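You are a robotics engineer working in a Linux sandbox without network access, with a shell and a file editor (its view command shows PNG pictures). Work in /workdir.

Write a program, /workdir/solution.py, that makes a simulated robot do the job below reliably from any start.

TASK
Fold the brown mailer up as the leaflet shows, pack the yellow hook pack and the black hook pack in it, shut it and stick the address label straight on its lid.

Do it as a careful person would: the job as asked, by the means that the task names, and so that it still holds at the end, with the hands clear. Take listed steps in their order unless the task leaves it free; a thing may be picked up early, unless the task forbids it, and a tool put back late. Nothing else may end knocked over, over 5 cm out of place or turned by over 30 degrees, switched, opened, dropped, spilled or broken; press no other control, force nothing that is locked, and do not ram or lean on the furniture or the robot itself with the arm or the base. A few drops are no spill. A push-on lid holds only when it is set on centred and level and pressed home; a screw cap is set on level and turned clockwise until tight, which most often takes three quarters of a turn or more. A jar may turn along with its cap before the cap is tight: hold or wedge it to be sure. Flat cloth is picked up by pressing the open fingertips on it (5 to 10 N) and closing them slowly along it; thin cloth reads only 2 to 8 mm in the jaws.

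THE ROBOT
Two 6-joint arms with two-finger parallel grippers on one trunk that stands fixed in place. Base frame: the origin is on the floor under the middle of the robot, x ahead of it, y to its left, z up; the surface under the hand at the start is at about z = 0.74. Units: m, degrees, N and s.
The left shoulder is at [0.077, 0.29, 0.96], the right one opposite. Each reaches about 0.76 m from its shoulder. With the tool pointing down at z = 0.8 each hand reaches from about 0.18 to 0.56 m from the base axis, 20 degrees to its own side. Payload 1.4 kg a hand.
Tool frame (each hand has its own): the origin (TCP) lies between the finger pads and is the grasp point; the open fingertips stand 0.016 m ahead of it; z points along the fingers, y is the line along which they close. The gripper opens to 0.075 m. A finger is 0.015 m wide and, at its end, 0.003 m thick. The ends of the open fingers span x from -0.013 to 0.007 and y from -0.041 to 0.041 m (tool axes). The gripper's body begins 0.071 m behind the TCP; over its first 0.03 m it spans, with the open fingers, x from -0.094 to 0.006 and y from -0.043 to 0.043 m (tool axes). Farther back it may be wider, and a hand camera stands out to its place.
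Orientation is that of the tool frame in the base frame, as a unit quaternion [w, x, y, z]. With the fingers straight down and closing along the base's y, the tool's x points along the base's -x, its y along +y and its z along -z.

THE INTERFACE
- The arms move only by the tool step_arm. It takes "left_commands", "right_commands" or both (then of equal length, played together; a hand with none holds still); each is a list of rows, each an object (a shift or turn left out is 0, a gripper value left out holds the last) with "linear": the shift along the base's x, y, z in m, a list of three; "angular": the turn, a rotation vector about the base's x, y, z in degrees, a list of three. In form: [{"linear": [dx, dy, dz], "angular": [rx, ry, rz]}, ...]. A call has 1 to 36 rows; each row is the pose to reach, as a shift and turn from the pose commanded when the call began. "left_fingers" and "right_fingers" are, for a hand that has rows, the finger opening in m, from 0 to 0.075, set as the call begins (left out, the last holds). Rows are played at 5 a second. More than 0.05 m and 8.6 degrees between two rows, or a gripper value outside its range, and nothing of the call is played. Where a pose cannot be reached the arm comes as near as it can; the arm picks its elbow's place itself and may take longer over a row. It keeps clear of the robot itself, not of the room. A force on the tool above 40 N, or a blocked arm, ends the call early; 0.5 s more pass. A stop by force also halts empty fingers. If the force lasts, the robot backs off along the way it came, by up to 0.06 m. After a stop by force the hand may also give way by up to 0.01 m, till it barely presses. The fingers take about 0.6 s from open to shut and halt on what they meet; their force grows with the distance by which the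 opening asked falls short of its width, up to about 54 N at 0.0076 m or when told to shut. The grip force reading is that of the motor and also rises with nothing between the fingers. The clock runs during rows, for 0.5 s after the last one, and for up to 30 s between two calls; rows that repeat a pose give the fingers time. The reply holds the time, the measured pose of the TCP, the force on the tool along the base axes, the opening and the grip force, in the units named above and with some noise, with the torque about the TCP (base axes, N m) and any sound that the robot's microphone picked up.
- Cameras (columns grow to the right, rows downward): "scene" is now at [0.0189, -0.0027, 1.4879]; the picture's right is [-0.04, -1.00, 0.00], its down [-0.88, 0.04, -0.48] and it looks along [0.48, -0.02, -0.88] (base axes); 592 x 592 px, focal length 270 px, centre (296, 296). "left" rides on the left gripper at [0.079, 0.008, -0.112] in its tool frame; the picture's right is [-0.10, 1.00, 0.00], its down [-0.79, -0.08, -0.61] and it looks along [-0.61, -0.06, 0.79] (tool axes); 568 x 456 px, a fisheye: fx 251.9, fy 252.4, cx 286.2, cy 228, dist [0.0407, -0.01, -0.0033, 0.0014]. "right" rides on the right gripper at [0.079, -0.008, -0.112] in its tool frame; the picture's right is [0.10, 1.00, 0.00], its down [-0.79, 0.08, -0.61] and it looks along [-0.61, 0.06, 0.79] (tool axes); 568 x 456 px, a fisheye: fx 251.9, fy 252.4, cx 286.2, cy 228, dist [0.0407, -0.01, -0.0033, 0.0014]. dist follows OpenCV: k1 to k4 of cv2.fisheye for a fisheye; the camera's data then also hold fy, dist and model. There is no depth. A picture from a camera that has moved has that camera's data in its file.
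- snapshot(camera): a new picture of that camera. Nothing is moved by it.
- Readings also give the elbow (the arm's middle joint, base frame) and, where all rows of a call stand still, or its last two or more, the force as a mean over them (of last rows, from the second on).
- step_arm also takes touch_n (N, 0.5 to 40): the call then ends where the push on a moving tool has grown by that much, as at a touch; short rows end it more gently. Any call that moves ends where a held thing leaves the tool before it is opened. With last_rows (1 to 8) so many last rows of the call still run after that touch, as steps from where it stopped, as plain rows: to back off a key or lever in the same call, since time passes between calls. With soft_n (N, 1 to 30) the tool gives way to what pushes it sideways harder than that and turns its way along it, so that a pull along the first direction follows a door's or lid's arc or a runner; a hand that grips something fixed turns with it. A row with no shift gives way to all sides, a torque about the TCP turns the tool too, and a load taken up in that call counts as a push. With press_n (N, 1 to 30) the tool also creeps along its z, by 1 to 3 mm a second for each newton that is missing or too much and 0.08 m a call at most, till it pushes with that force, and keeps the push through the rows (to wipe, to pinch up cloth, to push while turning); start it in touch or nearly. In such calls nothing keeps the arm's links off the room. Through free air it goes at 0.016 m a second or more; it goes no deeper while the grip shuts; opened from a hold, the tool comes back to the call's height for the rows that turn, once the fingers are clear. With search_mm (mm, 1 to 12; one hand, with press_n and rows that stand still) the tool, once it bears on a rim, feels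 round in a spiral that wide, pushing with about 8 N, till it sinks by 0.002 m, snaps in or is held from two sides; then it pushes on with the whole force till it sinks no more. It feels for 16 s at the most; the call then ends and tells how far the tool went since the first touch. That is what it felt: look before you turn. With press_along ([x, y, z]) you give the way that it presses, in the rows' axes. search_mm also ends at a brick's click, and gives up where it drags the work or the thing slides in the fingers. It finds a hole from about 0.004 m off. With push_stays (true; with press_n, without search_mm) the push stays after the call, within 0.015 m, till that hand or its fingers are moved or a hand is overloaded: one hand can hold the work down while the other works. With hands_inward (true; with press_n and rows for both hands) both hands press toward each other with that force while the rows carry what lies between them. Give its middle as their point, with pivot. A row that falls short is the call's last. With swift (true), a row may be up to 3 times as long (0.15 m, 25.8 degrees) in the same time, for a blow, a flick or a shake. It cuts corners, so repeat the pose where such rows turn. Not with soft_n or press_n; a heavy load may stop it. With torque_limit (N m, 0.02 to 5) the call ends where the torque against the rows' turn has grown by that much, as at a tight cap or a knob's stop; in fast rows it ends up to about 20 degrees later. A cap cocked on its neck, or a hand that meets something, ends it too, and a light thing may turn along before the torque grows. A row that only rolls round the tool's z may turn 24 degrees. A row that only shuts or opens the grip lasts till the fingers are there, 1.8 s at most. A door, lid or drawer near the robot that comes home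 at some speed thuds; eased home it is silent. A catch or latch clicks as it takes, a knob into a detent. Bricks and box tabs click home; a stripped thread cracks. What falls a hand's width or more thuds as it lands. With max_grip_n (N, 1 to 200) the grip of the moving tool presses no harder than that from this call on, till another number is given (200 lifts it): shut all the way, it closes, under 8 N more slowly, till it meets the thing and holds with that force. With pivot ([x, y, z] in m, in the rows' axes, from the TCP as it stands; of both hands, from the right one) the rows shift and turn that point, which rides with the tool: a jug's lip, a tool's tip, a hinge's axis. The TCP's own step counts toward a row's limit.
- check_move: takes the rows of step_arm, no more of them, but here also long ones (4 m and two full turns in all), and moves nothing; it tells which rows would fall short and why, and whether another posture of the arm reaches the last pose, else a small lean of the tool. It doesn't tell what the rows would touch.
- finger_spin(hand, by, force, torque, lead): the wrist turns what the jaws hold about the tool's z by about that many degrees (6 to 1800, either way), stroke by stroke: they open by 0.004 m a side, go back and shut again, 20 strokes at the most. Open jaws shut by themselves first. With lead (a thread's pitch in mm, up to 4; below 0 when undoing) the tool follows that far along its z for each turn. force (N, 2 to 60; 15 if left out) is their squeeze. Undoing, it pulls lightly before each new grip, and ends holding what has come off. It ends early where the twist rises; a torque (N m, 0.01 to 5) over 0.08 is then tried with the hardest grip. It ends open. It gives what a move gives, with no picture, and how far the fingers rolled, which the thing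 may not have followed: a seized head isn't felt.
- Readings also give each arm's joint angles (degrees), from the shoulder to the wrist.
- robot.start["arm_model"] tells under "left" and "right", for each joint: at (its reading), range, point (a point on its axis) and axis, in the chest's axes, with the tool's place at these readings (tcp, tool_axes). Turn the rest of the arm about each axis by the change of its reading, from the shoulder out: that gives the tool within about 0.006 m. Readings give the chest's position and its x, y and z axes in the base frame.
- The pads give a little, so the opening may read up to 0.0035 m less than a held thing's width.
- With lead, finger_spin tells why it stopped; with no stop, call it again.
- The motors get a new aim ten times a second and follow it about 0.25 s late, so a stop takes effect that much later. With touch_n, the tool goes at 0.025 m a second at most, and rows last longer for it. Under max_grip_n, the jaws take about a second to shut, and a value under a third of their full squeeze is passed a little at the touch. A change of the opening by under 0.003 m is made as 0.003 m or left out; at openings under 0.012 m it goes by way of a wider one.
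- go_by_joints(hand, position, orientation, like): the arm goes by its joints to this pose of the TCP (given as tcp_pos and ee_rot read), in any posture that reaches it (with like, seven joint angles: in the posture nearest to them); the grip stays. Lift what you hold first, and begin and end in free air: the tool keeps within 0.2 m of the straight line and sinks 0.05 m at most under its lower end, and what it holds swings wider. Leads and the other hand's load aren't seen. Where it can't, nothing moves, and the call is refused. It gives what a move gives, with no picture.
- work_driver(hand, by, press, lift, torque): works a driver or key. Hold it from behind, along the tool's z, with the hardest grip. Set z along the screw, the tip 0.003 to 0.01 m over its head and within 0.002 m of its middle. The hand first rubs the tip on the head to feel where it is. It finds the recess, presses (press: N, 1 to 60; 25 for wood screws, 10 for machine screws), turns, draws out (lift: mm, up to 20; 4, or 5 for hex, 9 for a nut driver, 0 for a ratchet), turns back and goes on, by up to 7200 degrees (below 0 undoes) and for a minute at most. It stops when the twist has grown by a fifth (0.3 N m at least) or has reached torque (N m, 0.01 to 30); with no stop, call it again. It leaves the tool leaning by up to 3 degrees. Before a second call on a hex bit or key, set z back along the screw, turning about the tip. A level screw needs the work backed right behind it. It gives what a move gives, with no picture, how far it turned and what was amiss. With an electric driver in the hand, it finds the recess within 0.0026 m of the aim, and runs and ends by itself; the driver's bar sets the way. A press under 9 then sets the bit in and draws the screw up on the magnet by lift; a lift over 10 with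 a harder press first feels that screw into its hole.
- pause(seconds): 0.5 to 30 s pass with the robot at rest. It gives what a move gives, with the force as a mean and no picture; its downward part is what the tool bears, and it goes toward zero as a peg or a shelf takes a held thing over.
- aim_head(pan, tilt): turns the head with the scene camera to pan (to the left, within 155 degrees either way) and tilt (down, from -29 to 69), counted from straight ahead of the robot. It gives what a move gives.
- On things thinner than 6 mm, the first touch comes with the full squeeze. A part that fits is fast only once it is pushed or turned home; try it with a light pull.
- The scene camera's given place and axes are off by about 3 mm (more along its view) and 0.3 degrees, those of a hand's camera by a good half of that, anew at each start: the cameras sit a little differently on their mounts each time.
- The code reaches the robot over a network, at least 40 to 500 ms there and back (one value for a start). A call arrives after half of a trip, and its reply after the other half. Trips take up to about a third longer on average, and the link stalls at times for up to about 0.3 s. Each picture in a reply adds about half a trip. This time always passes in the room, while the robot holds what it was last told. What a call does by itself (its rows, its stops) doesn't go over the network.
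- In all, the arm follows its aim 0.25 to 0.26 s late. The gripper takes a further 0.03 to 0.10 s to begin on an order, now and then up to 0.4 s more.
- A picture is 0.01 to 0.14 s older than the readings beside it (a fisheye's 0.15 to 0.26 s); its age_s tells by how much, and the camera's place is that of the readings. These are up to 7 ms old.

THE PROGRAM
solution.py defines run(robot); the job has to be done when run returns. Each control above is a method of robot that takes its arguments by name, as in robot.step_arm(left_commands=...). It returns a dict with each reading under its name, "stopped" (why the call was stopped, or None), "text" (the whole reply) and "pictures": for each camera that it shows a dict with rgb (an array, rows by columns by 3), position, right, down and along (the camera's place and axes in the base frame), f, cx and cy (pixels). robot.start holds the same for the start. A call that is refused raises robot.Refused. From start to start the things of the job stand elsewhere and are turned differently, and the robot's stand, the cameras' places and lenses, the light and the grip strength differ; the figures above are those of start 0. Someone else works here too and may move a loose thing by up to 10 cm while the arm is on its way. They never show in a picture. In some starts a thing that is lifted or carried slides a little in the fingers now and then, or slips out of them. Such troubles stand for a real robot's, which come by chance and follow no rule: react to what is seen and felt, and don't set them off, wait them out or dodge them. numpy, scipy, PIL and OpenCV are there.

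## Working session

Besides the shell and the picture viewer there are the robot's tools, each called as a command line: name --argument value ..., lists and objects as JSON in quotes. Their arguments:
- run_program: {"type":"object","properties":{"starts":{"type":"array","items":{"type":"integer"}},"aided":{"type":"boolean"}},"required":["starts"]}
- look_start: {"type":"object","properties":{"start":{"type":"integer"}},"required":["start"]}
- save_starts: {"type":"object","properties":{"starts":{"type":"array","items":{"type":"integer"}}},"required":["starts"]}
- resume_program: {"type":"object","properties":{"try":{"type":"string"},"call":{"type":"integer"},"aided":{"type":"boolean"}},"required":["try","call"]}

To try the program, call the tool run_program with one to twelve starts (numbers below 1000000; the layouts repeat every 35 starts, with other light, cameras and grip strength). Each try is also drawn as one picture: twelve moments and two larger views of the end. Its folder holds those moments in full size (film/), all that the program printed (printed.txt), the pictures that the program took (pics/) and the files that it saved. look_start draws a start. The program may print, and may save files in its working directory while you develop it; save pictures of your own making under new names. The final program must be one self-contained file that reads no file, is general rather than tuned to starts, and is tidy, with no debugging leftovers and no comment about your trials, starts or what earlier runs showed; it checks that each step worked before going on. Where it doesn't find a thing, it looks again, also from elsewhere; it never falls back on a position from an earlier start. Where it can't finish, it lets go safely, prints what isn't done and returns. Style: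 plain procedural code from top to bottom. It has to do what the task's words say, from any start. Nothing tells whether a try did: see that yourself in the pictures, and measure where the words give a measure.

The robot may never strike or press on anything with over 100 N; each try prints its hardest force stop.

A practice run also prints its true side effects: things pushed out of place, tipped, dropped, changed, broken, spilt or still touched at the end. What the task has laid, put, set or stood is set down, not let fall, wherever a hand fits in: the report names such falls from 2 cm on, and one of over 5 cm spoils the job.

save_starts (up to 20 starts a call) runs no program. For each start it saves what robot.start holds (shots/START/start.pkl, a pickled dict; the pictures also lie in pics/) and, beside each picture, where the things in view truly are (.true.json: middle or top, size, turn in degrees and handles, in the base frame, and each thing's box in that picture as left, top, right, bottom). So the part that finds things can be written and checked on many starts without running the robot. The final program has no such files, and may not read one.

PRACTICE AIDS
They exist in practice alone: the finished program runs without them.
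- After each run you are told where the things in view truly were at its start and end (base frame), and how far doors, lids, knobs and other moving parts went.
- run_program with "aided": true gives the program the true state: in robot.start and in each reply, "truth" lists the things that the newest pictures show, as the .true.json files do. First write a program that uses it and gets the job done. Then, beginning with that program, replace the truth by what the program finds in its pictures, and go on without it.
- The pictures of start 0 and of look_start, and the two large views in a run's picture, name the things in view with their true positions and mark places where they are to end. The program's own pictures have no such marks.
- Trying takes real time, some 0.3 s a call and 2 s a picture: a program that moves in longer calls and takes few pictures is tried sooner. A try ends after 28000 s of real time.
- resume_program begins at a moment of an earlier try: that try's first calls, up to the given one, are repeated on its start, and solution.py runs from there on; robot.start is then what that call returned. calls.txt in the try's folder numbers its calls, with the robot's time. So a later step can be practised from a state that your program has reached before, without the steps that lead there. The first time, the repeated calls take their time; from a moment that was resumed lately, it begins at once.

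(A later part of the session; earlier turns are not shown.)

```bash
cd /workdir; cat src/f_model.py src/g_things.py src/h_fold.py
```

```text
# ---------------------------------------------------------------- the mailer's panels

def make_panels():
    """For each panel: its parent, its crease (x out along the flat panel, z up) and its corners in the flat blank."""
    panels = {}

    def add(name, parent, origin, heading, outline):
        crease = pose(rz(heading), (origin[0] / 1000, origin[1] / 1000, CARD / 2))
        panels[name] = parent, crease, np.array([(x / 1000, y / 1000, z) for x, y in outline for z in (0, CARD)])

    def both(half):
        return half + [(x, -y) for x, y in half[::-1]]

    add("floor", None, (0, 0), 0, both([(-56.5, 88), (56.5, 88)]))
    add("front", "floor", (-56.5, 0), 180, both([(-117.5, 85), (-56.5, 85)]))
    add("back", "floor", (56.5, 0), 0, both([(56.5, 85), (117.5, 85)]))
    add("lid", "back", (117.5, 0), 0, both([(117.5, 77), (227.5, 77)]))
    add("flap", "lid", (227.5, 0), 0, both([(227.5, 73), (267, 73), (278, 69), (282, 58)]))
    ear = [(60, 85), (60, 138), (101, 138), (116, 116), (116, 85)]
    for hand, s in SIDE.items():
        for name, parent, y, outline in (
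                ("front ear", "front", 85, [(-x, y) for x, y in ear]), ("back ear", "back", 85, ear),
                ("wing", "lid", 77, [(119, 77), (119, 83), (130, 102), (145, 114), (168, 128), (201, 128), (219.5, 77)]),
                ("outer", "floor", 88.2, [(-57.5, 88.2), (-57.5, 149.3), (57.5, 149.3), (57.5, 88.2)]),
                ("top", hand + " outer", 149.3, [(-52.5, 149.3), (-52.5, 156.1), (52.5, 156.1), (52.5, 149.3)]),
                ("inner", hand + " top", 156.1, [(-52.5, 156.1), (-49.5, 216), (49.5, 216), (52.5, 156.1)])):
            add(f"{hand} {name}", parent, (0, s * y), s * 90, [(x, s * y) for x, y in outline])
    return panels


PANELS = make_panels()
UNCREASE = {name: inv(crease) for name, (_, crease, _) in PANELS.items()}


def placings(changes=None):
    """For each panel the transform from the flat blank to the folded mailer, with these changes to the known angles."""
    angles, out = {**S["angles"], **(changes or {})}, {None: np.eye(4)}
    for name, (parent, crease, _) in PANELS.items():
        out[name] = out[parent] @ crease @ pose(ry(-angles[name])) @ UNCREASE[name] if angles[name] else out[parent]
    return out


def crease_frame(name, angle=0.0):
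    """The frame of a panel at this angle, in the mailer's frame: x from its crease outward, z the way it folds."""
    return placings()[PANELS[name][0]] @ PANELS[name][1] @ pose(ry(-angle))


def on_arc(name, angle, radius, along=0.0, behind=0.0):
    """The point, in the mailer's frame, that lies behind a panel's middle plane when its crease is at this angle."""
    return apply(crease_frame(name, angle), (radius, along, -behind))


def track(*names, cameras=("scene",)):
    """Measures anew where the mailer stands, and the angles of the named creases."""
    pictures = [look(camera) for camera in cameras]

    def solids_of(x):
        box, placed = nudged(S["box"], x), placings({n: S["angles"][n] + a for n, a in zip(names, x[3:])})
        return [apply(box @ placed[n], corners) for n, (_, _, corners) in PANELS.items()]

    for _ in range(3):
        points = np.vstack(solids_of(np.zeros(3)))
        centre = (points.min(0) + points.max(0)) / 2
        radius = np.linalg.norm(points - centre, axis=1).max() + 0.05
        x, agreement = fit_solids(pictures, card_vote, centre, radius, solids_of, vec(10, 10, 4, *[12] * len(names)))
        S["box"] = nudged(S["box"], x)
        S["angles"].update({n: S["angles"][n] + a for n, a in zip(names, x[3:])})
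        if np.hypot(x[0], x[1]) < 25 and agreement > 0.7:
            break
    return agreement


# ---------------------------------------------------------------- the table, the packs and the label
# A pack's frame: origin on the table under its middle, x along it.
# The label's frame: origin in its middle, x along it toward the end that lies on the feeder.

def rectangle(length, width):
    return vec((1, 1), (1, -1), (-1, -1), (-1, 1)) * (length / 2, width / 2)


PACK = np.array([(x, y, z) for x, y in rectangle(0.072, 0.048) for z in (0, 0.018)])
LABEL = np.c_[rectangle(0.085, 0.06), np.zeros(4)]
FEEDER_TOP = 0.075


def find_table(pictures):
    """Finds the table top's middle and turn, with x leading away from the robot, and half its depth and width."""
    cell, top = 0.01, S["table colour"]
    xs, ys = np.arange(-0.3, 1.5, cell), np.arange(-0.9, 1.3, cell)
    views = [plan_view(picture, on_table(0, 0, 0), xs, ys) for picture in pictures]
    like = lambda rgb: (np.abs(rgb / (rgb.sum(-1, keepdims=True) + 1) - top / top.sum()).max(-1) < 0.022) & (rgb.sum(-1) > 0.6 * top.sum())
    mask = np.any([like(rgb) | (is_card(rgb) > 0.9) & (rgb.sum(-1) > top.sum()) for rgb in views], 0).astype(np.uint8)
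    _, parts, stats, _ = cv2.connectedComponentsWithStats(cv2.morphologyEx(mask, cv2.MORPH_OPEN, np.ones((4, 4))))
    require(len(stats) > 1, "the table is not in sight")
    (i, j), size, yaw = cv2.minAreaRect(np.argwhere(parts == 1 + stats[1:, 4].argmax()))
    x, y, yaw = xs[0] + i * cell, ys[0] + j * cell, yaw + 90 * (size[0] > size[1])
    S["table"] = on_table(x, y, yaw + 180 * (rz(yaw)[:2, 0] @ (x, y) < 0))
    S["table size"] = (np.sort(size) + 1) * cell / 2


def is_dark(rgb):
    table = rgb[is_table(rgb) > 0.9]
    level = np.median(table.sum(-1)) if len(table) > 100 else 280
    return (1 - is_table(rgb)) * ramp(rgb.sum(-1) / level, 0.8, 0.6), level


def white_vote(rgb):
    """1 on white paper, also between the bars of its print, and -1 elsewhere."""
    white = (1 - is_table(rgb)) * ramp(np.abs(warmth(rgb)), 0.09, 0.05) * ramp(rgb.sum(-1) / is_dark(rgb)[1], 1.05, 1.55)
    return 2 * cv2.morphologyEx(white.astype(np.float32), cv2.MORPH_CLOSE, np.ones((5, 5))) - 1


def yellow_vote(rgb):
    return 2 * cv2.morphologyEx(is_yellow(rgb).astype(np.float32), cv2.MORPH_CLOSE, np.ones((7, 7))) - 1


def black_vote(rgb):
    black = (1 - is_table(rgb)) * ramp(warmth(rgb), 0.07, 0.04)
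    return 2 * cv2.morphologyEx(black.astype(np.float32), cv2.MORPH_OPEN, np.ones((4, 4))) - 1


def printed_vote(rgb):
    """As black_vote, but only near white print, of which the robot's dark parts have none."""
    dark, level = is_dark(rgb)
    near = lambda mask: cv2.dilate(mask.astype(np.float32), np.ones((19, 19)))
    vote = black_vote(rgb)
    return np.minimum(vote, 1.3 * near(np.maximum(vote, 0) * ramp(rgb.sum(-1) / level, 0.9, 1.2)) * near(dark) - 0.3)


def fit_pack(picture, rough):
    """A pack's pose near a rough one, and how well it agrees with the picture."""
    vote_of = lambda rgb: 1 - 2 * is_table(rgb)
    solids_of = lambda x: [apply(nudged(rough, x), PACK + np.sign(PACK) * (1, 1, 0) * x[3] / 1000)]
    x, agreement = fit_solids([picture], vote_of, rough[:3, 3], 0.09, solids_of, vec(6, 6, 10, 1))
    return nudged(rough, x), agreement


def find_pack(colour, picture):
    """The pose of a pack that lies free on the table, or None."""
    rough, seen = search_outline(picture, yellow_vote if colour == "yellow" else printed_vote,
                                 rectangle(0.076, 0.052), 0.01, range(0, 180, 10), 0.003)
    pack, agreement = fit_pack(picture, rough)
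    return pack if seen > 0.55 and agreement > 0.6 else None


def fit_label(picture, rough, free_height=0.01):
    """The label's pose near a rough one, and how well it agrees with the picture."""
    placed = lambda x: raised(nudged(rough, x), x[3] / 1000)
    x, agreement = fit_solids([picture], white_vote, rough[:3, 3], 0.09, lambda x: [apply(placed(x), LABEL)], vec(5, 5, 4, free_height))
    return placed(x), agreement


def find_label(picture):
    """The pose of the label on its feeder, or None."""
    rough, seen = search_outline(picture, white_vote, LABEL[:, :2], FEEDER_TOP, range(0, 180, 6), 0.003)
    label, agreement = fit_label(picture, raised(rough, FEEDER_TOP))
    dark = is_dark(plan_view(picture, label, np.linspace(-0.12, 0.12, 81), np.linspace(-0.1, 0.1, 67)))[0]
    if dark[:20, 18:49].mean() > dark[-20:, 18:49].mean():
        label = label @ pose(rz(180))
    return label if seen > 0.55 and agreement > 0.6 else None


# ---------------------------------------------------------------- working on the mailer

def slanted(hand, tip, lean, pitch=0, roll=0, finger=0.0):
    """The pose of a hand that leans out to its own side and points forward by pitch, with its fingertips at tip in the
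    mailer's frame. Its camera faces the front at roll 0 and its own side at roll 90. With open jaws, finger leads from
    their middle to the fingertip meant: above 0 the outer one at roll 0, the rear one at roll 90."""
    s = SIDE[hand]
    R = ry(-pitch) @ rx(-s * lean) @ rz(-s * roll)
    return S["box"] @ hand_pose(tip, R @ (0, 0, -1), R @ (-1, 0, 0), TIP + vec(0, s * finger, 0))


def easiest(hand, poses_for, choices):
    """The first of the choices whose poses the arm reaches with ease; else the one that comes nearest to that."""
    return max(choices, key=lambda choice: min(8, *(ease(hand, T) for T in poses_for(choice))))


def along_box(v):
    return S["box"][:3, :3] @ np.asarray(v, float)


def outward(name, angle):
    return along_box(crease_frame(name, angle)[:3, 0])


def tangent(name, angle):
    return along_box(crease_frame(name, angle)[:3, 2])


def hold(hand, u, v, lean, pitch=0, roll=0):
    """Presses the mailer onto the table with the shut fingers, as hard as the soft wrist allows."""
    T, force = slanted(hand, (u, v, CARD), lean, pitch, roll), 23
    q = motor_joints(hand, T)[0]
    force *= min(1, 22 / angle_between(arm_frames(hand, q)[4], arm_frames(hand, q + wind_up(hand, q, vec(0, 0, -force)))[4]))
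    hop(hand, raised(T, 0.025), width=0)
    move({hand: [T, (T, (0, 0, -force))]}, speed=0.08)
    S["hold"] = hand, T, force


def let_go(height):
    hand, T, _ = S.pop("hold")
    move({hand: [T, raised(T, height)]}, speed=0.12)


def release(width=0.03, back=0.06):
    """Opens the holding hand and draws it back along its fingers."""
    hand, T, _ = S.pop("hold")
    move({hand: T})
    grip({hand: width}, 2)
    move({hand: backed(T, back)})


def work(hand, steps, **options):
    """Moves a hand through poses and forces, while the holding hand pushes the other way."""
    steps = [step if isinstance(step, tuple) else (step, np.zeros(3)) for step in steps]
    paths = {hand: steps}
    if "hold" in S:
        holder, T, force = S["hold"]
        paths[holder] = [(T, vec(-0.5 * push[0], -0.5 * push[1], -force)) for _, push in steps]
    move(paths, **options)


def insist(hand, limit, rest):
    """Pushes harder, up to a limit, till the fingertips are where they are aimed."""
    for _ in range(2):
        q = motor_joints(hand, S["aim"][hand])[0]
        tip = lambda force: apply(arm_frames(hand, q + wind_up(hand, q, force))[4], TIP)
        give = np.stack([tip(0.1 * axis) - tip(np.zeros(3)) for axis in np.eye(3)], 1) / 0.1
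        push = S["push"][hand] + np.linalg.solve(give, apply(S["aim"][hand], TIP) - apply(tool(hand), TIP))
        work(hand, [(S["aim"][hand], push * min(1, limit / np.linalg.norm(push)))], rest=rest)


def spring(name, angle):
    """The moment (N m) with which a crease resists at this angle."""
    length = np.ptp(apply(UNCREASE[name], PANELS[name][2])[:, 1])
    return 0.014 * length * np.clip(angle - S["angles"][name], 0, 8 + 0.39 * max(angle, 0))


def bend(hand, name, radius, along, way, rest=0):
    """Pushes a panel round its crease with the shut fingertips. way: rows of angle, lean, pitch and roll."""
    way = np.array(way, float)
    legs = [np.linspace(a, b, 1 + max(1, int(abs(b[0] - a[0]) / 12)))[1:] for a, b in zip(way, way[1:])]
    work(hand, [(slanted(hand, on_arc(name, angle, radius, along, 0.0045), *attitude), spring(name, angle) / radius * tangent(name, angle))
                for angle, *attitude in np.vstack([way[:1]] + legs)], speed=0.07, rest=rest)


def step_aside(*hands):
    """Takes the hands out to their sides, from where they do not hide the mailer."""
    for hand in hands:
        if apply(S["aim"][hand], TIP)[2] < TABLE + 0.085:
            move({hand: raised(S["aim"][hand], TABLE + 0.09 - apply(S["aim"][hand], TIP)[2])})
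    move({h: swing(h, S["aim"][h], slanted(h, (0, SIDE[h] * 0.21, 0.13), 15, 15, 45)) for h in hands}, speed=0.22)


# ---------------------------------------------------------------- the front and the back wall

def flick(hand, name):
    """Pushes a fingertip against a flat ear's edge and drags the edge up, so that it stays a little up.
    Gives how much higher than thought the fingertip felt the table."""
    edge = lambda a, r=0.053: slanted(hand, on_arc(name, a, r, SIDE[hand] * 0.08, 0.0015), 8, finger=0.03)
    beside = edge(0, 0.06)
    hop(hand, raised(beside, 0.03), width=0.06)
    move({hand: [raised(beside, 0.008), beside, (beside, (0, 0, -3))]}, speed=0.06, rest=1)
    level = tool(hand)[2, 3] - beside[2, 3]
    start, down, inward = raised(beside, level), vec(0, 0, -1.5), -5 * outward(name, 0)
    work(hand, [raised(start, 0.002), start, (start, down), (raised(edge(0), level), down + inward)], speed=0.02, rest=2)
    work(hand, [(raised(edge(0), level), inward)], rest=2)
    work(hand, [(raised(edge(a), level), 1.2 * tangent(name, a) - 5 * outward(name, a)) for a in (8, 16, 24, 32)], speed=0.03, rest=8)
    work(hand, [raised(edge(32), level), raised(edge(32, 0.065), level)], speed=0.08)
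    return level


def lift_front_wall(hand):
    """Gets under a front ear, pinches it and lifts the front wall off the table by it."""
    s, name = SIDE[hand], hand + " front ear"
    hold(other(hand), -0.035, s * -0.02, 40)
    level = flick(hand, name)
    under = lambda a, r, u, lean, width: raised(slanted(hand, on_arc(name, a, r, s * u, 0.0015), lean, finger=width / 2), level)
    work(hand, [raised(under(0, 0.066, 0.085, 25, 0.03), 0.015)], fingers={hand: 0.03})
    work(hand, [raised(under(0, r, 0.085, 30, 0.03), 0.0015) for r in (0.064, 0.045)], speed=0.04)
    work(hand, [under(20, 0.04, 0.088, 38, 0.03), under(35, 0.032, 0.094, 42, 0.03), under(48, 0.026, 0.097, 42, 0.018)], speed=0.05)
    pinched = under(48, 0.026, 0.097, 42, 0.003)
    work(hand, [pinched], fingers={hand: 0}, rest=3)
    require(opening(hand) > 0.001, "the front ear was not caught")
    turned = lambda a: S["box"] @ crease_frame("front", a) @ inv(S["box"] @ crease_frame("front")) @ pinched
    work(hand, [(turned(a), vec(0, 0, 2.5)) for a in (5, 15, 30, 40)], speed=0.05, rest=8)
    work(hand, [turned(20)])
    work(hand, [turned(20)], fingers={hand: 0.02}, rest=2)
    work(hand, [backed(turned(20), 0.06)])
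    let_go(0.06)
    S["angles"].update({"front": 19, name: 25})
    step_aside(*HANDS)
    track("front")
    require(S["angles"]["front"] > 10, "the front wall did not stay off the table")


def raise_front_wall(hand):
    """Pushes the lifted front wall up by its edge, and on past upright."""
    along, start = -SIDE[hand] * 0.03, S["angles"]["front"]
    hold(other(hand), 0.035, SIDE[hand] * -0.035, 40)
    at_edge = lambda a, out=0.0: backed(slanted(hand, on_arc("front", a, 0.061, along, 0.0015) - (0.005 + out, 0, 0), 25, 20, 90), -0.011)
    hop(hand, raised(at_edge(start, 0.012), 0.04), width=0)
    angles = np.linspace(start + 2, 70, 4) if start < 65 else []
    work(hand, [at_edge(start, 0.012), at_edge(start, 0.002)]
         + [(at_edge(a), along_box(4 * ry(-min(30, 90 - a))[:, 0])) for a in angles], speed=0.06)
    bend(hand, "front", 0.049, along, [(85, 25, 20, 90), (112, 30, 12, 90)], rest=10)
    away = slanted(hand, on_arc("front", 50, 0.055, along, 0.006), 30, 20, 90)
    work(hand, [slanted(hand, on_arc("front", 80, 0.05, along, 0.005), 30, 20, 90), away, raised(away, 0.05)])
    let_go(0.09)
    S["angles"]["front"] = 59
    step_aside(*HANDS)
    track("front")
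    require(S["angles"]["front"] > 42, "the front wall did not stay up")


def pinch(hand, T, width, over, back=0.055):
    """Comes along the fingers to pose T and shuts the jaws on the card there."""
    hop(hand, backed(T, back), over, width)
    move({hand: T}, speed=0.1)
    grip({hand: 0})
    require(opening(hand) > 0.001, f"the {hand} hand did not catch the card")


def lift_lid(place):
    """Lifts the blank by its front wall, takes a wing of the hanging lid, sets the blank down and pulls the lid up."""
    hand, holder, wing = "left", "right", "left wing"
    angle = S["angles"]["front"]
    on_wall = slanted(holder, on_arc("front", angle, 0.032, 0.03), 30, 90 - angle, 90)
    pinch(holder, on_wall, 0.04, 0.1)
    grasp, flat = inv(S["box"]) @ on_wall, hand_pose((0.172, 0.09, 0.0015), (-0.08, -1, 0))
    on_wing = lambda back, lid, fold: placings({"back": back, "lid": lid - back, wing: fold})[wing] @ flat
    aloft = place @ pose(rz(10) @ rx(15), (-0.015, 0, 0.05))
    catch = raised(aloft @ on_wing(0, 0, 10), -0.02)
    hop(hand, backed(catch, 0.07), 0.1, 0.07)
    move({holder: [raised(on_wall, 0.025), aloft @ crease_frame("front", -11) @ UNCREASE["front"] @ grasp]}, speed=0.08, rest=2)
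    move({hand: catch}, speed=0.1)
    grip({hand: 0})
    caught = opening(hand) > 0.001
    S["box"] = place
    move({holder: [raised(place @ grasp, 0.02), place @ grasp],
          hand: [raised(place @ on_wing(20, 20, 26), 0.01), place @ on_wing(24, 24, 26)]}, speed=0.08)
    require(caught, "the lid's wing was not caught")
    S["hold"] = holder, place @ grasp, 0
    release(back=0.045)
    S["angles"].update({"back": 20, "lid": 4, wing: 26})
    track()
    hold(holder, -0.02, 0, 15, 20, 90)
    bent = lambda a: np.sign(a) * min(abs(a), 8 + 0.37 * abs(a))
    work(hand, [(S["box"] @ on_wing(back, lid, fold), (0.057 * bent(back) - 0.049 * bent(lid - back)) * tangent("back", back))
                for back, lid, fold in ((24, 24, 26), (42, 39, 26), (60, 54, 20), (80, 70, 15), (97, 85, 12))], speed=0.07, rest=3)
    work(hand, [S["box"] @ on_wing(75, 70, 12), S["box"] @ on_wing(55, 52, 12)], speed=0.07)
    work(hand, [S["aim"][hand]], fingers={hand: 0.03}, rest=2)
    work(hand, [backed(S["aim"][hand], 0.06)])
    let_go(0.09)
    S["angles"].update({"back": 52, "lid": 1, wing: 12})
    step_aside(holder)
    track("back")
    require(S["angles"]["back"] > 38, "the lid did not stay up")


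def fork(hand, angle, tilt, slope, lag, width):
    """The pose in which open jaws straddle the lid's root from the side, the rear finger at the back wall's angle."""
    s = SIDE[hand]
    R = rz(s * tilt) @ rx(-s * slope) @ ry(lag)
    R = facing(R @ (0, -s, 0), R @ (-1, 0, 0))
    fingertip = vec(0.007, -np.sign(R[2, 1]) * width / 2, 0.016)
    return S["box"] @ crease_frame("back", angle) @ pose(R, vec(0.078, s * 0.066, -0.0015) - R @ fingertip)


def raise_back_wall():
    """Bends the back wall far over, by the lid, so that it comes to rest about upright."""
    hand, start = "left", S["angles"]["back"] - 10
    hold("right", -0.03, -0.125, 40)
    step = lambda a, *way: (fork(hand, a, *way), 0.051 * np.clip(a - start - 10, 0, 8 + 0.37 * a) * tangent("back", a))
    entry = fork(hand, start, -8, 8, np.interp(start, (35, 55), (22, 14)), 0.05)
    go(hand, backed(entry, 0.07), 0.05)
    work(hand, [entry], speed=0.1)
    work(hand, [step(max(70, start + 5), -12, 4, 20, 0.05), step(90, -15, 2, 25, 0.05), step(105, -17, 8, 27, 0.05),
                step(120, -20, 15, 30, 0.05)], speed=0.07)
    work(hand, [step(135, -28, 18, 25, 0.035), step(148, -35, 20, 20, 0.035)], speed=0.07, fingers={hand: 0.035}, rest=2)
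    insist(hand, 8, rest=8)
    work(hand, [fork(hand, *way, 0.035) for way in ((135, -28, 18, 25), (120, -20, 15, 25), (95, -15, 5, 20), (76, -10, 8, 16))], speed=0.07)
    work(hand, [backed(S["aim"][hand], 0.08)])
    let_go(0.09)
    S["angles"]["back"] = 83
    step_aside(*HANDS)
    track("front", "back")
    require(S["angles"]["back"] > 70, "the back wall did not stay up")
```

```bash
cd /workdir; cat src/i_walls.py src/j_packs.py src/k_lid.py src/l_label.py
```

```text
# ---------------------------------------------------------------- the ears and the side walls

def hold_front_wall(hand):
    """Pinches the front wall, stands it upright and holds the mailer down by it."""
    at_angle = lambda a: slanted(hand, on_arc("front", a, 0.032, -0.042 * SIDE[hand]), 35, 90 - a, 90)
    angle = min(S["angles"]["front"], 88)
    pinch(hand, at_angle(angle), 0.04, 0.1, back=0.05)
    move({hand: [(at_angle((angle + 88) / 2), (0, 0, -3)), (at_angle(88), (0, 0, -5)), (at_angle(88), (0, 0, -8))]}, speed=0.08)
    S["hold"], S["angles"]["front"] = (hand, at_angle(88), 8), 88


def fold_back_ear(hand):
    s, name = SIDE[hand], hand + " back ear"
    along, radius = -s * 0.073, 0.042
    hop(hand, slanted(hand, on_arc(name, -10, 0.07, along, 0.012), 55, 10), width=0)
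    work(hand, [slanted(hand, on_arc(name, -10, radius, along, 0.012), 55, 10)])
    bend(hand, name, radius, along, [(0, 55, 12, 0), (30, 55, 30, -15), (60, 38, 42, -20), (90, 35, 44, -20),
                                     (115, 33, 42, 20), (135, 30, 28, 75), (158, 35, 24, 90)], rest=4)
    work(hand, [S["aim"][hand], slanted(hand, on_arc(name, 120, 0.055, along - s * 0.02, 0.005), 35, 30, 90),
                slanted(hand, (-0.01, s * 0.09, 0.085), 40, 20, 90)])
    S["angles"][name] = 85


def fold_front_ear(hand):
    s, name = SIDE[hand], hand + " front ear"
    along, radius, start = s * 0.1, 0.04, min(S["angles"][name], 60) - 18
    hop(hand, slanted(hand, on_arc(name, start, radius, along, 0.0045), 50, 15, 90), width=0)
    bend(hand, name, radius, along, [(start, 50, 15, 90), (75, 50, 15, 90), (100, 50, 0, 90), (125, 45, -10, 90), (152, 40, -10, 90)], rest=4)
    work(hand, [slanted(hand, on_arc(name, 110, 0.045, along, 0.005), 45, 0, 90), slanted(hand, (-0.01, s * 0.1, 0.09), 45, 10, 90)])
    S["angles"][name] = 85


def right_back_wall(hand):
    """Brings the back wall upright again; its crease is slack toward the back."""
    entry, leaving = fork(hand, 58, -8, 8, 16, 0.05), fork(hand, 72, -8, 8, 16, 0.05)
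    go(hand, backed(entry, 0.075), 0.05)
    work(hand, [entry])
    work(hand, [fork(hand, 95, -15, 3, 25, 0.05)], rest=3)
    work(hand, [leaving, backed(leaving, 0.08)])


def roll_side(hand):
    """Lifts a side flap, rolls it over the ears and pinches it together, so that its tabs come to their slots."""
    s = SIDE[hand]
    holder, held, force = S["hold"]

    def step(outer, top, inner, radius, u, push, lean, pitch, width=0.0):
        panel = placings({hand + " outer": outer, hand + " top": top, hand + " inner": inner})[hand + " inner"]
        point = apply(panel, (u, s * (0.1561 + radius), -0.0025))
        return slanted(hand, point, lean, pitch, finger=-width / 2), push * along_box(panel[:3, 2])

    under = lambda v: slanted(hand, (-0.03, s * v, 0.007), 35, 35)
    hop(hand, raised(under(0.235), 0.02), width=0)
    edge = S["box"] @ pose(p=(0, -s * 0.088, 0))
    move({holder: [(held, (0, 0, -2)), edge @ pose(rx(s * 11)) @ inv(edge) @ held]}, speed=0.08, rest=1)
    move({hand: [raised(under(0.215), 0.008), under(0.19)]}, speed=0.1)
    move({holder: [held, (held, (0, 0, -force))]}, speed=0.08)
    work(hand, [step(15, 2, 2, 0.038, -0.028, 0.2, 42, 35), step(35, 8, 6, 0.038, -0.025, 0.4, 55, 30),
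                step(50, 11, 9, 0.04, -0.02, 0.5, 62, 25)], speed=0.08)
    work(hand, [step(*angles, 0.04, -0.015, push, lean, 25, 0.06) for angles, push, lean in (
        ((60, 14, 11), 0.6, 62), ((75, 18, 14), 0.6, 62), ((90, 22, 18), 0.8, 60), ((90, 35, 30), 1, 45), ((90, 48, 42), 1.2, 34))],
        speed=0.07, fingers={hand: 0.06})
    work(hand, [step(90, 65, 60, 0.035, 0, 1.5, 21, 35, 0.046)], speed=0.05, fingers={hand: 0.046})
    work(hand, [step(90, 76, 76, 0.038, 0.015, 0.5, 6, 46, 0.028)], speed=0.05, fingers={hand: 0.028})
    astride = lambda v=0.085: slanted(hand, (0.026, s * v, 0.024), 0, 52)
    work(hand, [astride(0.078)], speed=0.05)
    work(hand, [astride()], speed=0.05, fingers={hand: 0}, rest=8, max_grip_n=30)
    thickness = opening(hand)
    work(hand, [astride()], fingers={hand: 0.035}, rest=2, max_grip_n=200)
    work(hand, [backed(astride(), 0.03), raised(backed(astride(), 0.03), 0.06)])
    S["angles"].update({hand + " outer": 90, hand + " top": 85, hand + " inner": 95, "back": 88})
    require(0.007 < thickness < 0.016, f"the {hand} side wall did not roll over")


def press_side(hand):
    """Presses on top of a rolled side wall till its tabs click home."""
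    on_top = lambda lean: slanted(hand, (0, SIDE[hand] * 0.082, 0.0655), lean, 0, 90)
    T = on_top(easiest(hand, lambda lean: [raised(on_top(lean), 0.045)], (8, 15, 22, 30)))
    hop(hand, raised(T, 0.02), 0.11, 0.05)
    move({hand: T}, speed=0.06)
    for force in (12, 17):
        move({hand: [(T, (0, 0, -force))]}, rest=2)
        if S["clicks"]:
            break
    move({hand: [T, raised(T, 0.05)]})
    require(S["clicks"], f"the tabs of the {hand} side wall did not click home")


def fold_side(hand):
    holder, S["clicks"] = other(hand), 0
    hold_front_wall(holder)
    track("back")
    fold_back_ear(hand)
    fold_front_ear(hand)
    if S["angles"][holder + " outer"] < 80:
        right_back_wall(hand)
    roll_side(hand)
    release()
    step_aside(*HANDS)
    track()
    press_side(hand)
    step_aside(hand)
    track()


# ---------------------------------------------------------------- packing

PACK_GRASP = hand_pose((0.003, 0, 0.0065), ry(-41) @ (0, 0, -1), ry(-41) @ (-1, 0, 0))
PLACES = {"yellow": -0.032, "black": 0.032}


def seek(what, find, hand):
    """Looks for a thing with the scene camera and a hand's camera, from one lookout after the other."""
    for x, y, z in ((0.29, 0.32, 0.99), (0.42, 0.26, 0.98), (0.25, 0.2, 1.0)):
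        go(hand, pose(DOWN, (x, SIDE[hand] * y, z)))
        for camera in ("scene", hand):
            found = find(without_arms(look(camera), S["reply"]) if camera == "scene" else look(camera))
            if found is not None:
                return found
    raise Failed(f"the {what} was not found")


def pack_grasp(hand, pack):
    """Of the two ways to take a pack by its long sides, the one that is easier to reach."""
    return max((pack @ pose(rz(a)) @ PACK_GRASP for a in (0, 180)), key=lambda T: min(ease(hand, T), ease(hand, raised(T, 0.09))))


def put_in_pack(colour):
    """Takes a pack by its long sides and sets it down in the mailer."""
    hand, v = "left", PLACES[colour]
    pack = seek(colour + " pack", lambda picture: find_pack(colour, picture), hand)
    track("lid")
    take = pack_grasp(hand, pack)
    go(hand, raised(take, 0.09), 0.075)
    seen, agreement = fit_pack(look(hand), pack)
    require(agreement > 0.6 and distance(seen, pack) < 0.02, f"the {colour} pack is no longer where it was")
    take = seen @ inv(pack) @ take
    move({hand: [raised(take, 0.04), take]}, speed=0.08)
    grip({hand: 0}, 7, max_grip_n=10)
    require(0.042 < opening(hand) < 0.053, f"the {colour} pack was not caught")
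    S["carried"] = take
    put = S["box"] @ pose(rx(9 * np.sign(v)), (0.002, v, CARD + 0.0035)) @ PACK_GRASP
    hop(hand, raised(put, 0.085), 0.1)
    settle(hand)
    require(opening(hand) > 0.04, f"the {colour} pack slipped out of the fingers")
    move({hand: [put, (put, (0, 0, -1.5))]}, speed=0.08, rest=1)
    move({hand: put}, fingers={hand: 0.055}, rest=3, max_grip_n=200)
    del S["carried"]
    move({hand: raised(put, 0.09)}, speed=0.12)


# ---------------------------------------------------------------- the lid

def on_flap(hand, angle, lid, lean):
    """The pose of jaws that hold the tuck flap from above, at these angles of flap and lid."""
    point = apply(placings({"lid": lid, "flap": angle})["flap"], (0.2475, 0.02 * SIDE[hand], CARD / 2))
    return slanted(hand, point, lean, angle + lid + S["angles"]["back"] - 90, 90)


def fold_wing(hand):
    """Pushes a wing of the standing lid round with the front finger and shuts the jaws on wing and lid, while the
    other hand holds the lid by its flap. So sharp a fold springs back to about square."""
    holder, name, along, width = other(hand), hand + " wing", -SIDE[hand] * 0.18, 0.054
    lid = S["angles"]["lid"]
    S["lean"] = easiest(holder, lambda lean: [backed(on_flap(holder, 0, lid, lean), 0.05)], (35, 42, 49, 56, 63))
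    held = on_flap(holder, 0, lid, S["lean"])
    pinch(holder, held, 0.06, 0.22, back=0.05)
    S["hold"] = holder, held, 2.5
    track()
    front = lambda a: slanted(hand, on_arc(name, a, 0.036, along, np.interp(a, (60, 100), (0.0045, 0.0015))), 60, 0, 90, -width / 2)
    hop(hand, backed(front(-25), 0.04), 0.13, width)
    work(hand, [front(-25)] + [(front(a), spring(name, a) / 0.036 * tangent(name, a)) for a in range(0, 136, 15)], speed=0.07)
    shut = slanted(hand, on_arc(name, 180, 0.032, along, 0.0015), 60, 0, 90)
    work(hand, [shut], fingers={hand: 0}, rest=10)
    thickness = opening(hand)
    work(hand, [shut], fingers={hand: width}, rest=2)
    work(hand, [front(a) for a in (135, 115, 95, 80)] + [backed(front(80), 0.05)], speed=0.1)
    S["angles"][name] = 96
    step_aside(hand)
    require(0.004 < thickness < 0.012, f"the {hand} wing was not folded")


def fold_flap():
    """Bends the tuck flap forward with the hand that holds it, leaning the lid back to get further."""
    hand, _, force = S["hold"]
    lid = S["angles"]["lid"]
    way = [(on_flap(hand, flap, lid - 0.2 * flap, S["lean"]), (0, 0, -force)) for flap in (0, 20, 40, 60, 75, 90)]
    move({hand: way}, speed=0.08, rest=6)
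    move({hand: [way[-2], way[-3], (on_flap(hand, 52, lid - 4, S["lean"]), (0, 0, -force))]}, speed=0.08)
    S["hold"] = hand, S["aim"][hand], 0
    release(0.04)
    S["angles"].update(flap=50, lid=lid - 4)


def shut_lid():
    """Pushes the flap in with the front finger and leads the lid down till the flap is behind the front wall;
    then presses the lid home with the rear finger."""
    hand = max(HANDS, key=lambda h: ease(h, slanted(h, (0.02, 0, 0.17), 25, -10, 90)))
    s = SIDE[hand]

    def on_tuck(lid, flap, pitch, lean=25):
        point = apply(placings({"lid": lid, "flap": flap})["flap"], (0.2635, 0.01 * s, -0.001))
        return slanted(hand, point, lean, pitch, 90, -0.021)

    on_lid = lambda lid, pitch: slanted(hand, on_arc("lid", lid, 0.076, 0.01 * s, 0.0025), 25, pitch, 90, 0.021)
    hop(hand, on_tuck(0, 15, 0, 35), 0.25, 0.042)
    move({hand: [on_tuck(*way) for way in ((0, 40, 0, 35), (0, 60, 0, 35), (0, 80, 0, 30), (0, 95, -5), (0, 110, -10), (15, 112, -5),
                                           (30, 112, 5), (45, 112, 20), (55, 112, 30), (62, 112, 37), (68, 110, 42))]}, speed=0.05)
    move({hand: [on_lid(72, 30), on_lid(78, 12), on_lid(84, 0), on_lid(89, -8)]}, speed=0.05)
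    move({hand: [(on_lid(90, -8), (0, 0, -6))]}, rest=3)
    gap = tool(hand)[2, 3] - on_lid(90, -8)[2, 3]
    move({hand: [on_lid(90, -8), raised(on_lid(90, -8), 0.08)]}, speed=0.08)
    S["angles"].update(lid=90, flap=90)
    step_aside(hand)
    track("lid")
    require(gap < 0.012 and S["angles"]["lid"] > 70, "the lid did not shut")


# ---------------------------------------------------------------- the label

LABEL_PLACE = pose(p=(0, -0.02, 0.063))


def on_label(hand, label, tilt, yaw, depth=0.013):
    """The pose of jaws that hold the label's free end by its faces, pointing down by tilt."""
    R = ry(tilt) @ rz(yaw)
    return label @ hand_pose((depth - 0.0425, 0, 0), R @ (1, 0, 0), R @ (0, SIDE[hand], 0))


def laid(hand, slope, yaw):
    """The pose of the jaws when the label's far end lies in its place and the label rises from there at this slope."""
    free, a = 0.072, np.radians(slope)
    return on_label(hand, S["box"] @ shifted(LABEL_PLACE, (free * (1 - np.cos(a)), 0, free * np.sin(a))), 25 + 0.6 * max(0, 24 - slope), yaw)


def stick_label():
    """Peels the label off its feeder, lays it on the lid far end first, and dabs it down with the other hand."""
    hand, helper = "right", "left"
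    label = seek("label", find_label, hand)
    track()
    tilt, yaw = max(((t, y) for t in (25, 35, 45) for y in range(-30, 31, 5)), key=lambda way: min(
        10, ease(hand, on_label(hand, label, *way)), ease(hand, raised(backed(on_label(hand, label, *way), 0.04), 0.06)),
        ease(hand, laid(hand, 8, way[1])), ease(hand, laid(hand, 31, way[1]))) - 0.05 * (way[0] + abs(way[1])))
    go(hand, raised(backed(on_label(hand, label, tilt, yaw), 0.03), 0.06), 0.024)
    seen, agreement = fit_label(look(hand), label, 2)
    require(agreement > 0.6 and distance(seen, label) < 0.02, "the label is no longer where it was")
    take = on_label(hand, seen, tilt, yaw)
    move({hand: [backed(take, 0.035), take]}, speed=0.06)
    settle(hand)
    grip({hand: 0})
    move({hand: [shifted(take, seen[:3, :3] @ d) for d in ((-0.005, 0, 0.01), (-0.01, 0, 0.025), (-0.02, 0, 0.05), (-0.03, 0, 0.085))]}, speed=0.04)
    over = raised(laid(hand, 31, yaw), 0.015)
    hop(hand, over, 0.16)
    settle(hand)
    usual = shifted(S["box"] @ LABEL_PLACE, along_box((0.0425, 0, 0.015))) @ pose(ry(31)) @ pose(p=(-0.0425, 0, 0))
    moved = lambda x: nudged(S["box"], x) @ inv(S["box"])
    x, agreement = fit_solids([look("scene")], white_vote, usual[:3, 3], 0.09, lambda x: [apply(moved(x) @ usual, LABEL)], vec(4, 4, 3))
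    require(agreement > 0.5, "the label is not in the fingers")
    lay = lambda slope: inv(moved(x)) @ laid(hand, slope, yaw)
    move({hand: raised(lay(31), 0.012)}, speed=0.03)
    settle(hand)
    move({hand: [lay(slope) for slope in (31, 24, 16, 8)]}, speed=0.03)
    dab = lambda u: slanted(helper, (u, LABEL_PLACE[1, 3], 0.065), 22, 0, 90)
    press = lambda u: move({helper: [raised(dab(u), 0.008), dab(u), (dab(u), (0, 0, -5))]}, speed=0.06, rest=2)
    lift = lambda u: move({helper: [dab(u), raised(dab(u), 0.008)]}, speed=0.06)
    hop(helper, raised(dab(0.032), 0.015), 0.13, 0)
    press(0.032)
    lift(0.032)
    press(0.016)
    opened = raised(lay(8), 0.003)
    move({hand: opened}, fingers={hand: 0.012}, rest=2)
    move({hand: shifted(opened, along_box((-0.025, 0, 0.008)))}, speed=0.03)
    move({hand: shifted(opened, along_box((-0.025, SIDE[hand] * 0.14, 0.06)))})
    lift(0.016)
    for u in (0, -0.012, -0.024, -0.036):
        press(u)
        lift(u)
    step_aside(*HANDS)
```

```bash
cd /workdir; cat dev/harness.py dev/build.py dev/lib.py dev/rec.py dev/show.py; cat dev/t_things.py; ls runs | tail -3; ls runs/$(ls runs | tail -1)
```

```text
import pickle as _pk, base64 as _b64, zlib as _zl
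np.set_printoptions(precision=1, suppress=True, linewidth=200)
class _Count:
    def __init__(s, r, n): s._r = r; s.n = n; s.start = r.start; s.Refused = r.Refused; s.truth = {}; s.last=None
    def __getattr__(s, k):
        f = getattr(s._r, k)
        def g(*a, **kw):
            out = f(*a, **kw); s.n += 1
            if isinstance(out, dict):
                s.last = out.get('truth')
                extra = [l for l in out.get('text', '').split('\n') if any(w in l for w in ('stopped', 'reach', 'leant', 'sound', 'click', 'heard', 'clear', 'left the', 'thud', 'slid'))]
                if extra and k!="check_move": print('  !', s.n, ' | '.join(extra)[:300])
            return out
        return g
SHORT = {'front wall': 'F', 'back wall': 'B', 'lid': 'Lid', 'tuck flap': 'T', 'left front ear': 'lfe', 'right front ear': 'rfe', 'left back ear': 'lbe', 'right back ear': 'rbe',
         'left outer wall': 'lo', 'left wall top': 'lt', 'left inner wall': 'li', 'right outer wall': 'ro', 'right wall top': 'rt', 'right inner wall': 'ri', 'left lid wing': 'lw', 'right lid wing': 'rw'}
def truth():
    d = {}
    for t in S['robot'].last or []:
        if t['name'] == 'brown mailer': d['box'] = t
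        elif t['name'][13:] in SHORT: d[SHORT[t['name'][13:]]] = t['now']
        elif t['name'] == 'address label': d['label'] = t
    return d
def tell(tag=''):
    d = truth(); b = d.get('box')
    s = ' '.join(f"{k}={d[k]:.0f}" for k in SHORT.values() if k in d and abs(d[k]) > 0.6)
    print(f"[{S['robot'].n}] {tag}:", s, moved(b))
def where(h, pt=None):
    pt = S.get('pt', TIP) if pt is None else pt
    B = S['box']; T = inv(B) @ tool(h); A = inv(B) @ S['aim'][h]
    print(' ', h[0], 'tip', apply(T, pt) * 1000, 'aim', apply(A, pt) * 1000, 'F', B[:3, :3].T @ S['reply'][h + '_ft_force'], 'w %.1f' % (opening(h) * 1000), 'rot', rotvec(T[:3,:3]@A[:3,:3].T))
def checkpoint(name):
    d = {k: v for k, v in S.items() if k != 'robot'}
    d['reply'] = {k: v for k, v in d['reply'].items() if k != 'pictures'}
    _pk.dump((S['robot'].n, d), open(f'ck_{name}.pkl', 'wb')); print('CHECKPOINT', name, S['robot'].n)
def dev_begin(robot):
    if _STATE:
        n, d = _pk.loads(_zl.decompress(_b64.b64decode(_STATE))); S['push']={h:np.zeros(3) for h in HANDS}; S.update(d); S['robot'] = _Count(robot, n); return True
    begin(_Count(robot, 0)); return False
def keep(name, obj): _pk.dump(obj, open(name + '.pkl', 'wb'))
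def moved(b):
    if not b: return ''
    s = '| box %s %s t%s' % (b['centre'], b['yaw'] + 90, b['tilt'])
    if s == S.get('_moved'): return ''
    S['_moved'] = s; return s

LONG={'F':'front','B':'back','Lid':'lid','T':'flap',**{a[0]+k:f'{a} {n}' for a in HANDS for k,n in dict(fe='front ear',be='back ear',o='outer',t='top',i='inner',w='wing').items()}}
def check(*a,**k): pass
def sync(tag='',**dry):
    if globals().get('DRY'): S['angles'].update({LONG[k]:v for k,v in dry.items()}); return
    d=truth(); b=d.get('box'); tell(tag)
    S['angles'].update({LONG[k]:v for k,v in dry.items()})
    S['angles'].update({n:d[k] for k,n in LONG.items() if k in d})
    if b:
        T=on_table(b['centre'][0],b['centre'][1],b['yaw']+90)
        if '_off' not in S: S['_off']=S['box'][:3,3]-T[:3,3]
        S['box']=shifted(T,S['_off'])

def brief(hand,name):
    p=apply(inv(S['box']@crease_frame(name))@tool(hand),S['pt'])*1000; F=(S['box']@crease_frame(name))[:3,:3].T@S['reply'][hand+'_ft_force']; k=[k for k,n in LONG.items() if n==name][0]
    print(f'({p[0]:.1f},{p[2]+1.5:.1f}|{F[0]:.0f},{F[2]:.0f}|{truth().get(k,-99):.1f})',end=' ')
import sys,glob,pickle,base64,zlib
# build.py experiment.py [checkpoint.pkl]
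src=''.join(open(f).read() for f in sorted(glob.glob('/workdir/src/[a-y]_*.py')))
st=''
if len(sys.argv)>2:
    raw=open(sys.argv[2],'rb').read(); st=base64.b64encode(zlib.compress(raw)).decode(); print('resume at call',pickle.loads(raw)[0])
open('/workdir/solution.py','w').write(src+open('/workdir/dev/harness.py').read()+f'\n_STATE={st!r}\n'+open(sys.argv[1]).read())
compile(open('/workdir/solution.py').read(),'s','exec')
import sys,glob,pickle,time,json
exec(''.join(open(f).read() for f in sorted(glob.glob('/workdir/src/[a-y]_*.py'))))
np.set_printoptions(precision=1, suppress=True, linewidth=200)
def load(f):
    p=json.load(open(f[:-4]+'.json')); p['rgb']=cv2.imread(f)[:,:,::-1].copy(); return p
class Fake:
    def __init__(s,n): s.start=pickle.load(open(f'/workdir/shots/{n}/start.pkl','rb')); s.pic=s.start['pictures']
    def snapshot(s,camera): return {'pictures':s.pic}
def fake(n):
    S.clear(); r=Fake(n); begin(r); balance_colours(); S['angles']={n:0. for n in PANELS}; return r
def montage(ims,n,w=None,out='/workdir/dev/m.png'):
    ims=[np.clip(i,0,255).astype(np.uint8)[:,:,::-1] for i in ims]
    if w: ims=[cv2.resize(i,(w,w*ims[0].shape[0]//ims[0].shape[1]),interpolation=cv2.INTER_AREA) for i in ims]
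    while len(ims)%n: ims.append(np.zeros_like(ims[0]))
    cv2.imwrite(out,np.vstack([np.hstack(ims[i:i+n]) for i in range(0,len(ims),n)]))
def overlay(picture,solids,centre,radius,text=''):
    rgb,pixels=gaze(picture,centre,radius); im=(255*(np.clip(rgb,0,255)/255)**0.7).astype(np.uint8).copy()
    m=silhouette(solids,pixels,rgb.shape[:2]); im[(cv2.dilate(m,np.ones((3,3)))-m)>0]=(255,0,0)
    cv2.putText(im,text,(4,16),0,0.5,(255,255,0),1); return im
def box_solids():
    pl=placings(); return [apply(S['box']@pl[n],c) for n,(_,_,c) in PANELS.items()]
# dry chain on an ideal robot: records all aimed poses in the box frame -> dev/poses.pkl
exec(open('/workdir/dev/lib.py').read())
import traceback
REC=[]
def play(commands,**o):
    for h,p in commands.items(): S['command'][h]=p[-1]
    for h in HANDS:
        if h+'_fingers' in o: W[h]=o[h+'_fingers']
_move=move
def move(paths,speed=0,fingers=None,rest=0,**o):
    names=[f.name for f in traceback.extract_stack()]; names=names[names.index('chain')+1:]; names=['']*(len(names)<2)+names
    W.update(fingers or {})
    for h,path in paths.items():
        steps=[s if isinstance(s,tuple) else (s,np.zeros(3)) for s in (path if isinstance(path,list) else [path])]
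        free=names[-2] in('go','hop','step_aside','park')
        for T,f in (steps[-1:] if free else steps):
            if names[-2]!='park' and 'seek' not in names: REC.append(('>'.join(names),h,inv(S['box'])@T,S['box'][:3,:3].T@np.array(f,float),W[h],dict(S['angles']),T))
        S['aim'][h],S['push'][h]=steps[-1][0],np.array(steps[-1][1],float)
W={h:0.075 for h in HANDS}
def tool(h): return S['aim'][h]
def settle(*a,**k): pass
def require(c,t): pass
def track(*a,**k): return 1
def look(c): return None
def fit_pack(p,r): return r,1
def fit_label(p,r,h): return r,1
def fit_solids(p,v,c,r,s,sp): return 0*sp,1
def seek(what,f,h): return pose(rz(-5),(0.5,-0.3,0.815)) if what=='label' else on_table(0.5,0.3,0)
def chain(ear='right',early=on_table(0.39,0,4),place=on_table(0.38,0,4),table=None):
    S['angles']={n:0. for n in PANELS}; S['box']=early; S['table']=on_table(0.55,0,0) if table is None else table; S['table size']=vec(.33,.55); REC.clear()
    lift_front_wall(ear); raise_front_wall(ear); lift_lid(place); raise_back_wall()
    for h in HANDS: fold_side(h)
    for c in PLACES:
        n=len(REC); put_in_pack(c); REC[n:]=[r for r in REC[n:] if r[2][1,3]<0.15]
    fold_wing('left'); release(0.04); fold_wing('right'); fold_flap(); shut_lid()
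    n=len(REC); stick_label(); REC[n:]=[r for r in REC[n:] if r[2][1,3]>-0.19]
    out=[];seen=set()
    for r in REC:
        k=(r[1],tuple(np.round(r[2][:3].ravel(),3)))
        if k not in seen: seen.add(k); out.append(r)
    return out
_b=begin; S.clear(); begin(Fake(0))
if __name__=='__main__':
    R=chain(); print(len(R)); pickle.dump({'right':R,'left':chain('left')},open('/workdir/dev/poses.pkl','wb'))
import sys,glob,cv2,numpy as np,os
# show.py run [cam] [from:to] ; montage of the run's pictures
run=sys.argv[1]; cam=sys.argv[2] if len(sys.argv)>2 else 'all'
fs=[f for f in sorted(glob.glob(f'/workdir/runs/{run}*/pics/*.png')) if not os.path.basename(f).startswith('000') and (cam=='all' or cam in os.path.basename(f) or (cam=='hand' and 'scene' not in f))]
if len(sys.argv)>3: fs=eval('fs['+sys.argv[3]+']') if ':' in sys.argv[3] else [fs[int(i)] for i in sys.argv[3].split(',')]
ims=[]
for f in fs:
    im=cv2.imread(f)
    if 'scene' in f:
        c=[int(x) for x in os.environ.get('C','285,290,95').split(',')]
        im=cv2.resize(im[c[1]-c[2]:c[1]+c[2],c[0]-c[2]*5//4:c[0]+c[2]*5//4],(480,384),interpolation=cv2.INTER_CUBIC)
    else: im=im[::-1,::-1][60:444,44:524]
    im=(255*(im/255.)**0.75).astype(np.uint8).copy()
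    cv2.putText(im,os.path.basename(f)[:-4],(5,18),0,0.6,(0,0,255),2); ims.append(im)
n=min(len(ims),3 if len(ims) in (3,5,6,9) else 4)
while len(ims)%n: ims.append(np.zeros_like(ims[0]))
M=np.vstack([np.hstack(ims[i:i+n]) for i in range(0,len(ims),n)])
if M.shape[1]>1500: M=cv2.resize(M,None,fx=1500/M.shape[1],fy=1500/M.shape[1],interpolation=cv2.INTER_AREA)
cv2.imwrite('/workdir/dev/m.png',M); print(len(fs))
exec(open('/workdir/dev/lib.py').read())
cam={'yellow':sys.argv[1],'black':sys.argv[1],'L':sys.argv[2]}
for n in range(35):
    r=fake(n); p=without_arms(look('scene'),r.start); t=time.time(); find_table([p])
    P=lambda k:p if cam[k]=='scene' else look(cam[k])
    tr=[]
    for c in ('scene','left','right'): tr+=json.load(open(f'shots/{n}/pics/000_{c}.true.json'))['things']
    out=f"{n} T {S['table'][:2,3]*100} {yaw_of(S['table']):.0f} {S['table size']*100}"
    for col in ('yellow','black'):
        T=find_pack(col,P(col))
        if T is None: out+=f' {col[0]}:-'; continue
        k=min((t for t in tr if t['name']=='hook pack'),key=lambda t:np.hypot(*(t['centre'][:2]-T[:2,3])))
        out+=' %s:%.0f,%.0f,%.0f'%(col[0],*(T[:2,3]-k['centre'][:2])*1000,(yaw_of(T)-k['yaw']+90)%180-90)
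    T=find_label(P('L')); k=[t for t in tr if t['name']=='address label'][0]
    out+=' L:-' if T is None else ' L:%.0f,%.0f,%.0f'%(*(T[:2,3]-k['centre'][:2])*1000,(yaw_of(T)-k['yaw']-90+180)%360-180)
    print(out,end=' | ' if n%2==0 else '\n')
059_start0
060_start0
061_start0
calls.txt
ck_n.pkl
film
film.png
pics
printed.txt
solution.py
```

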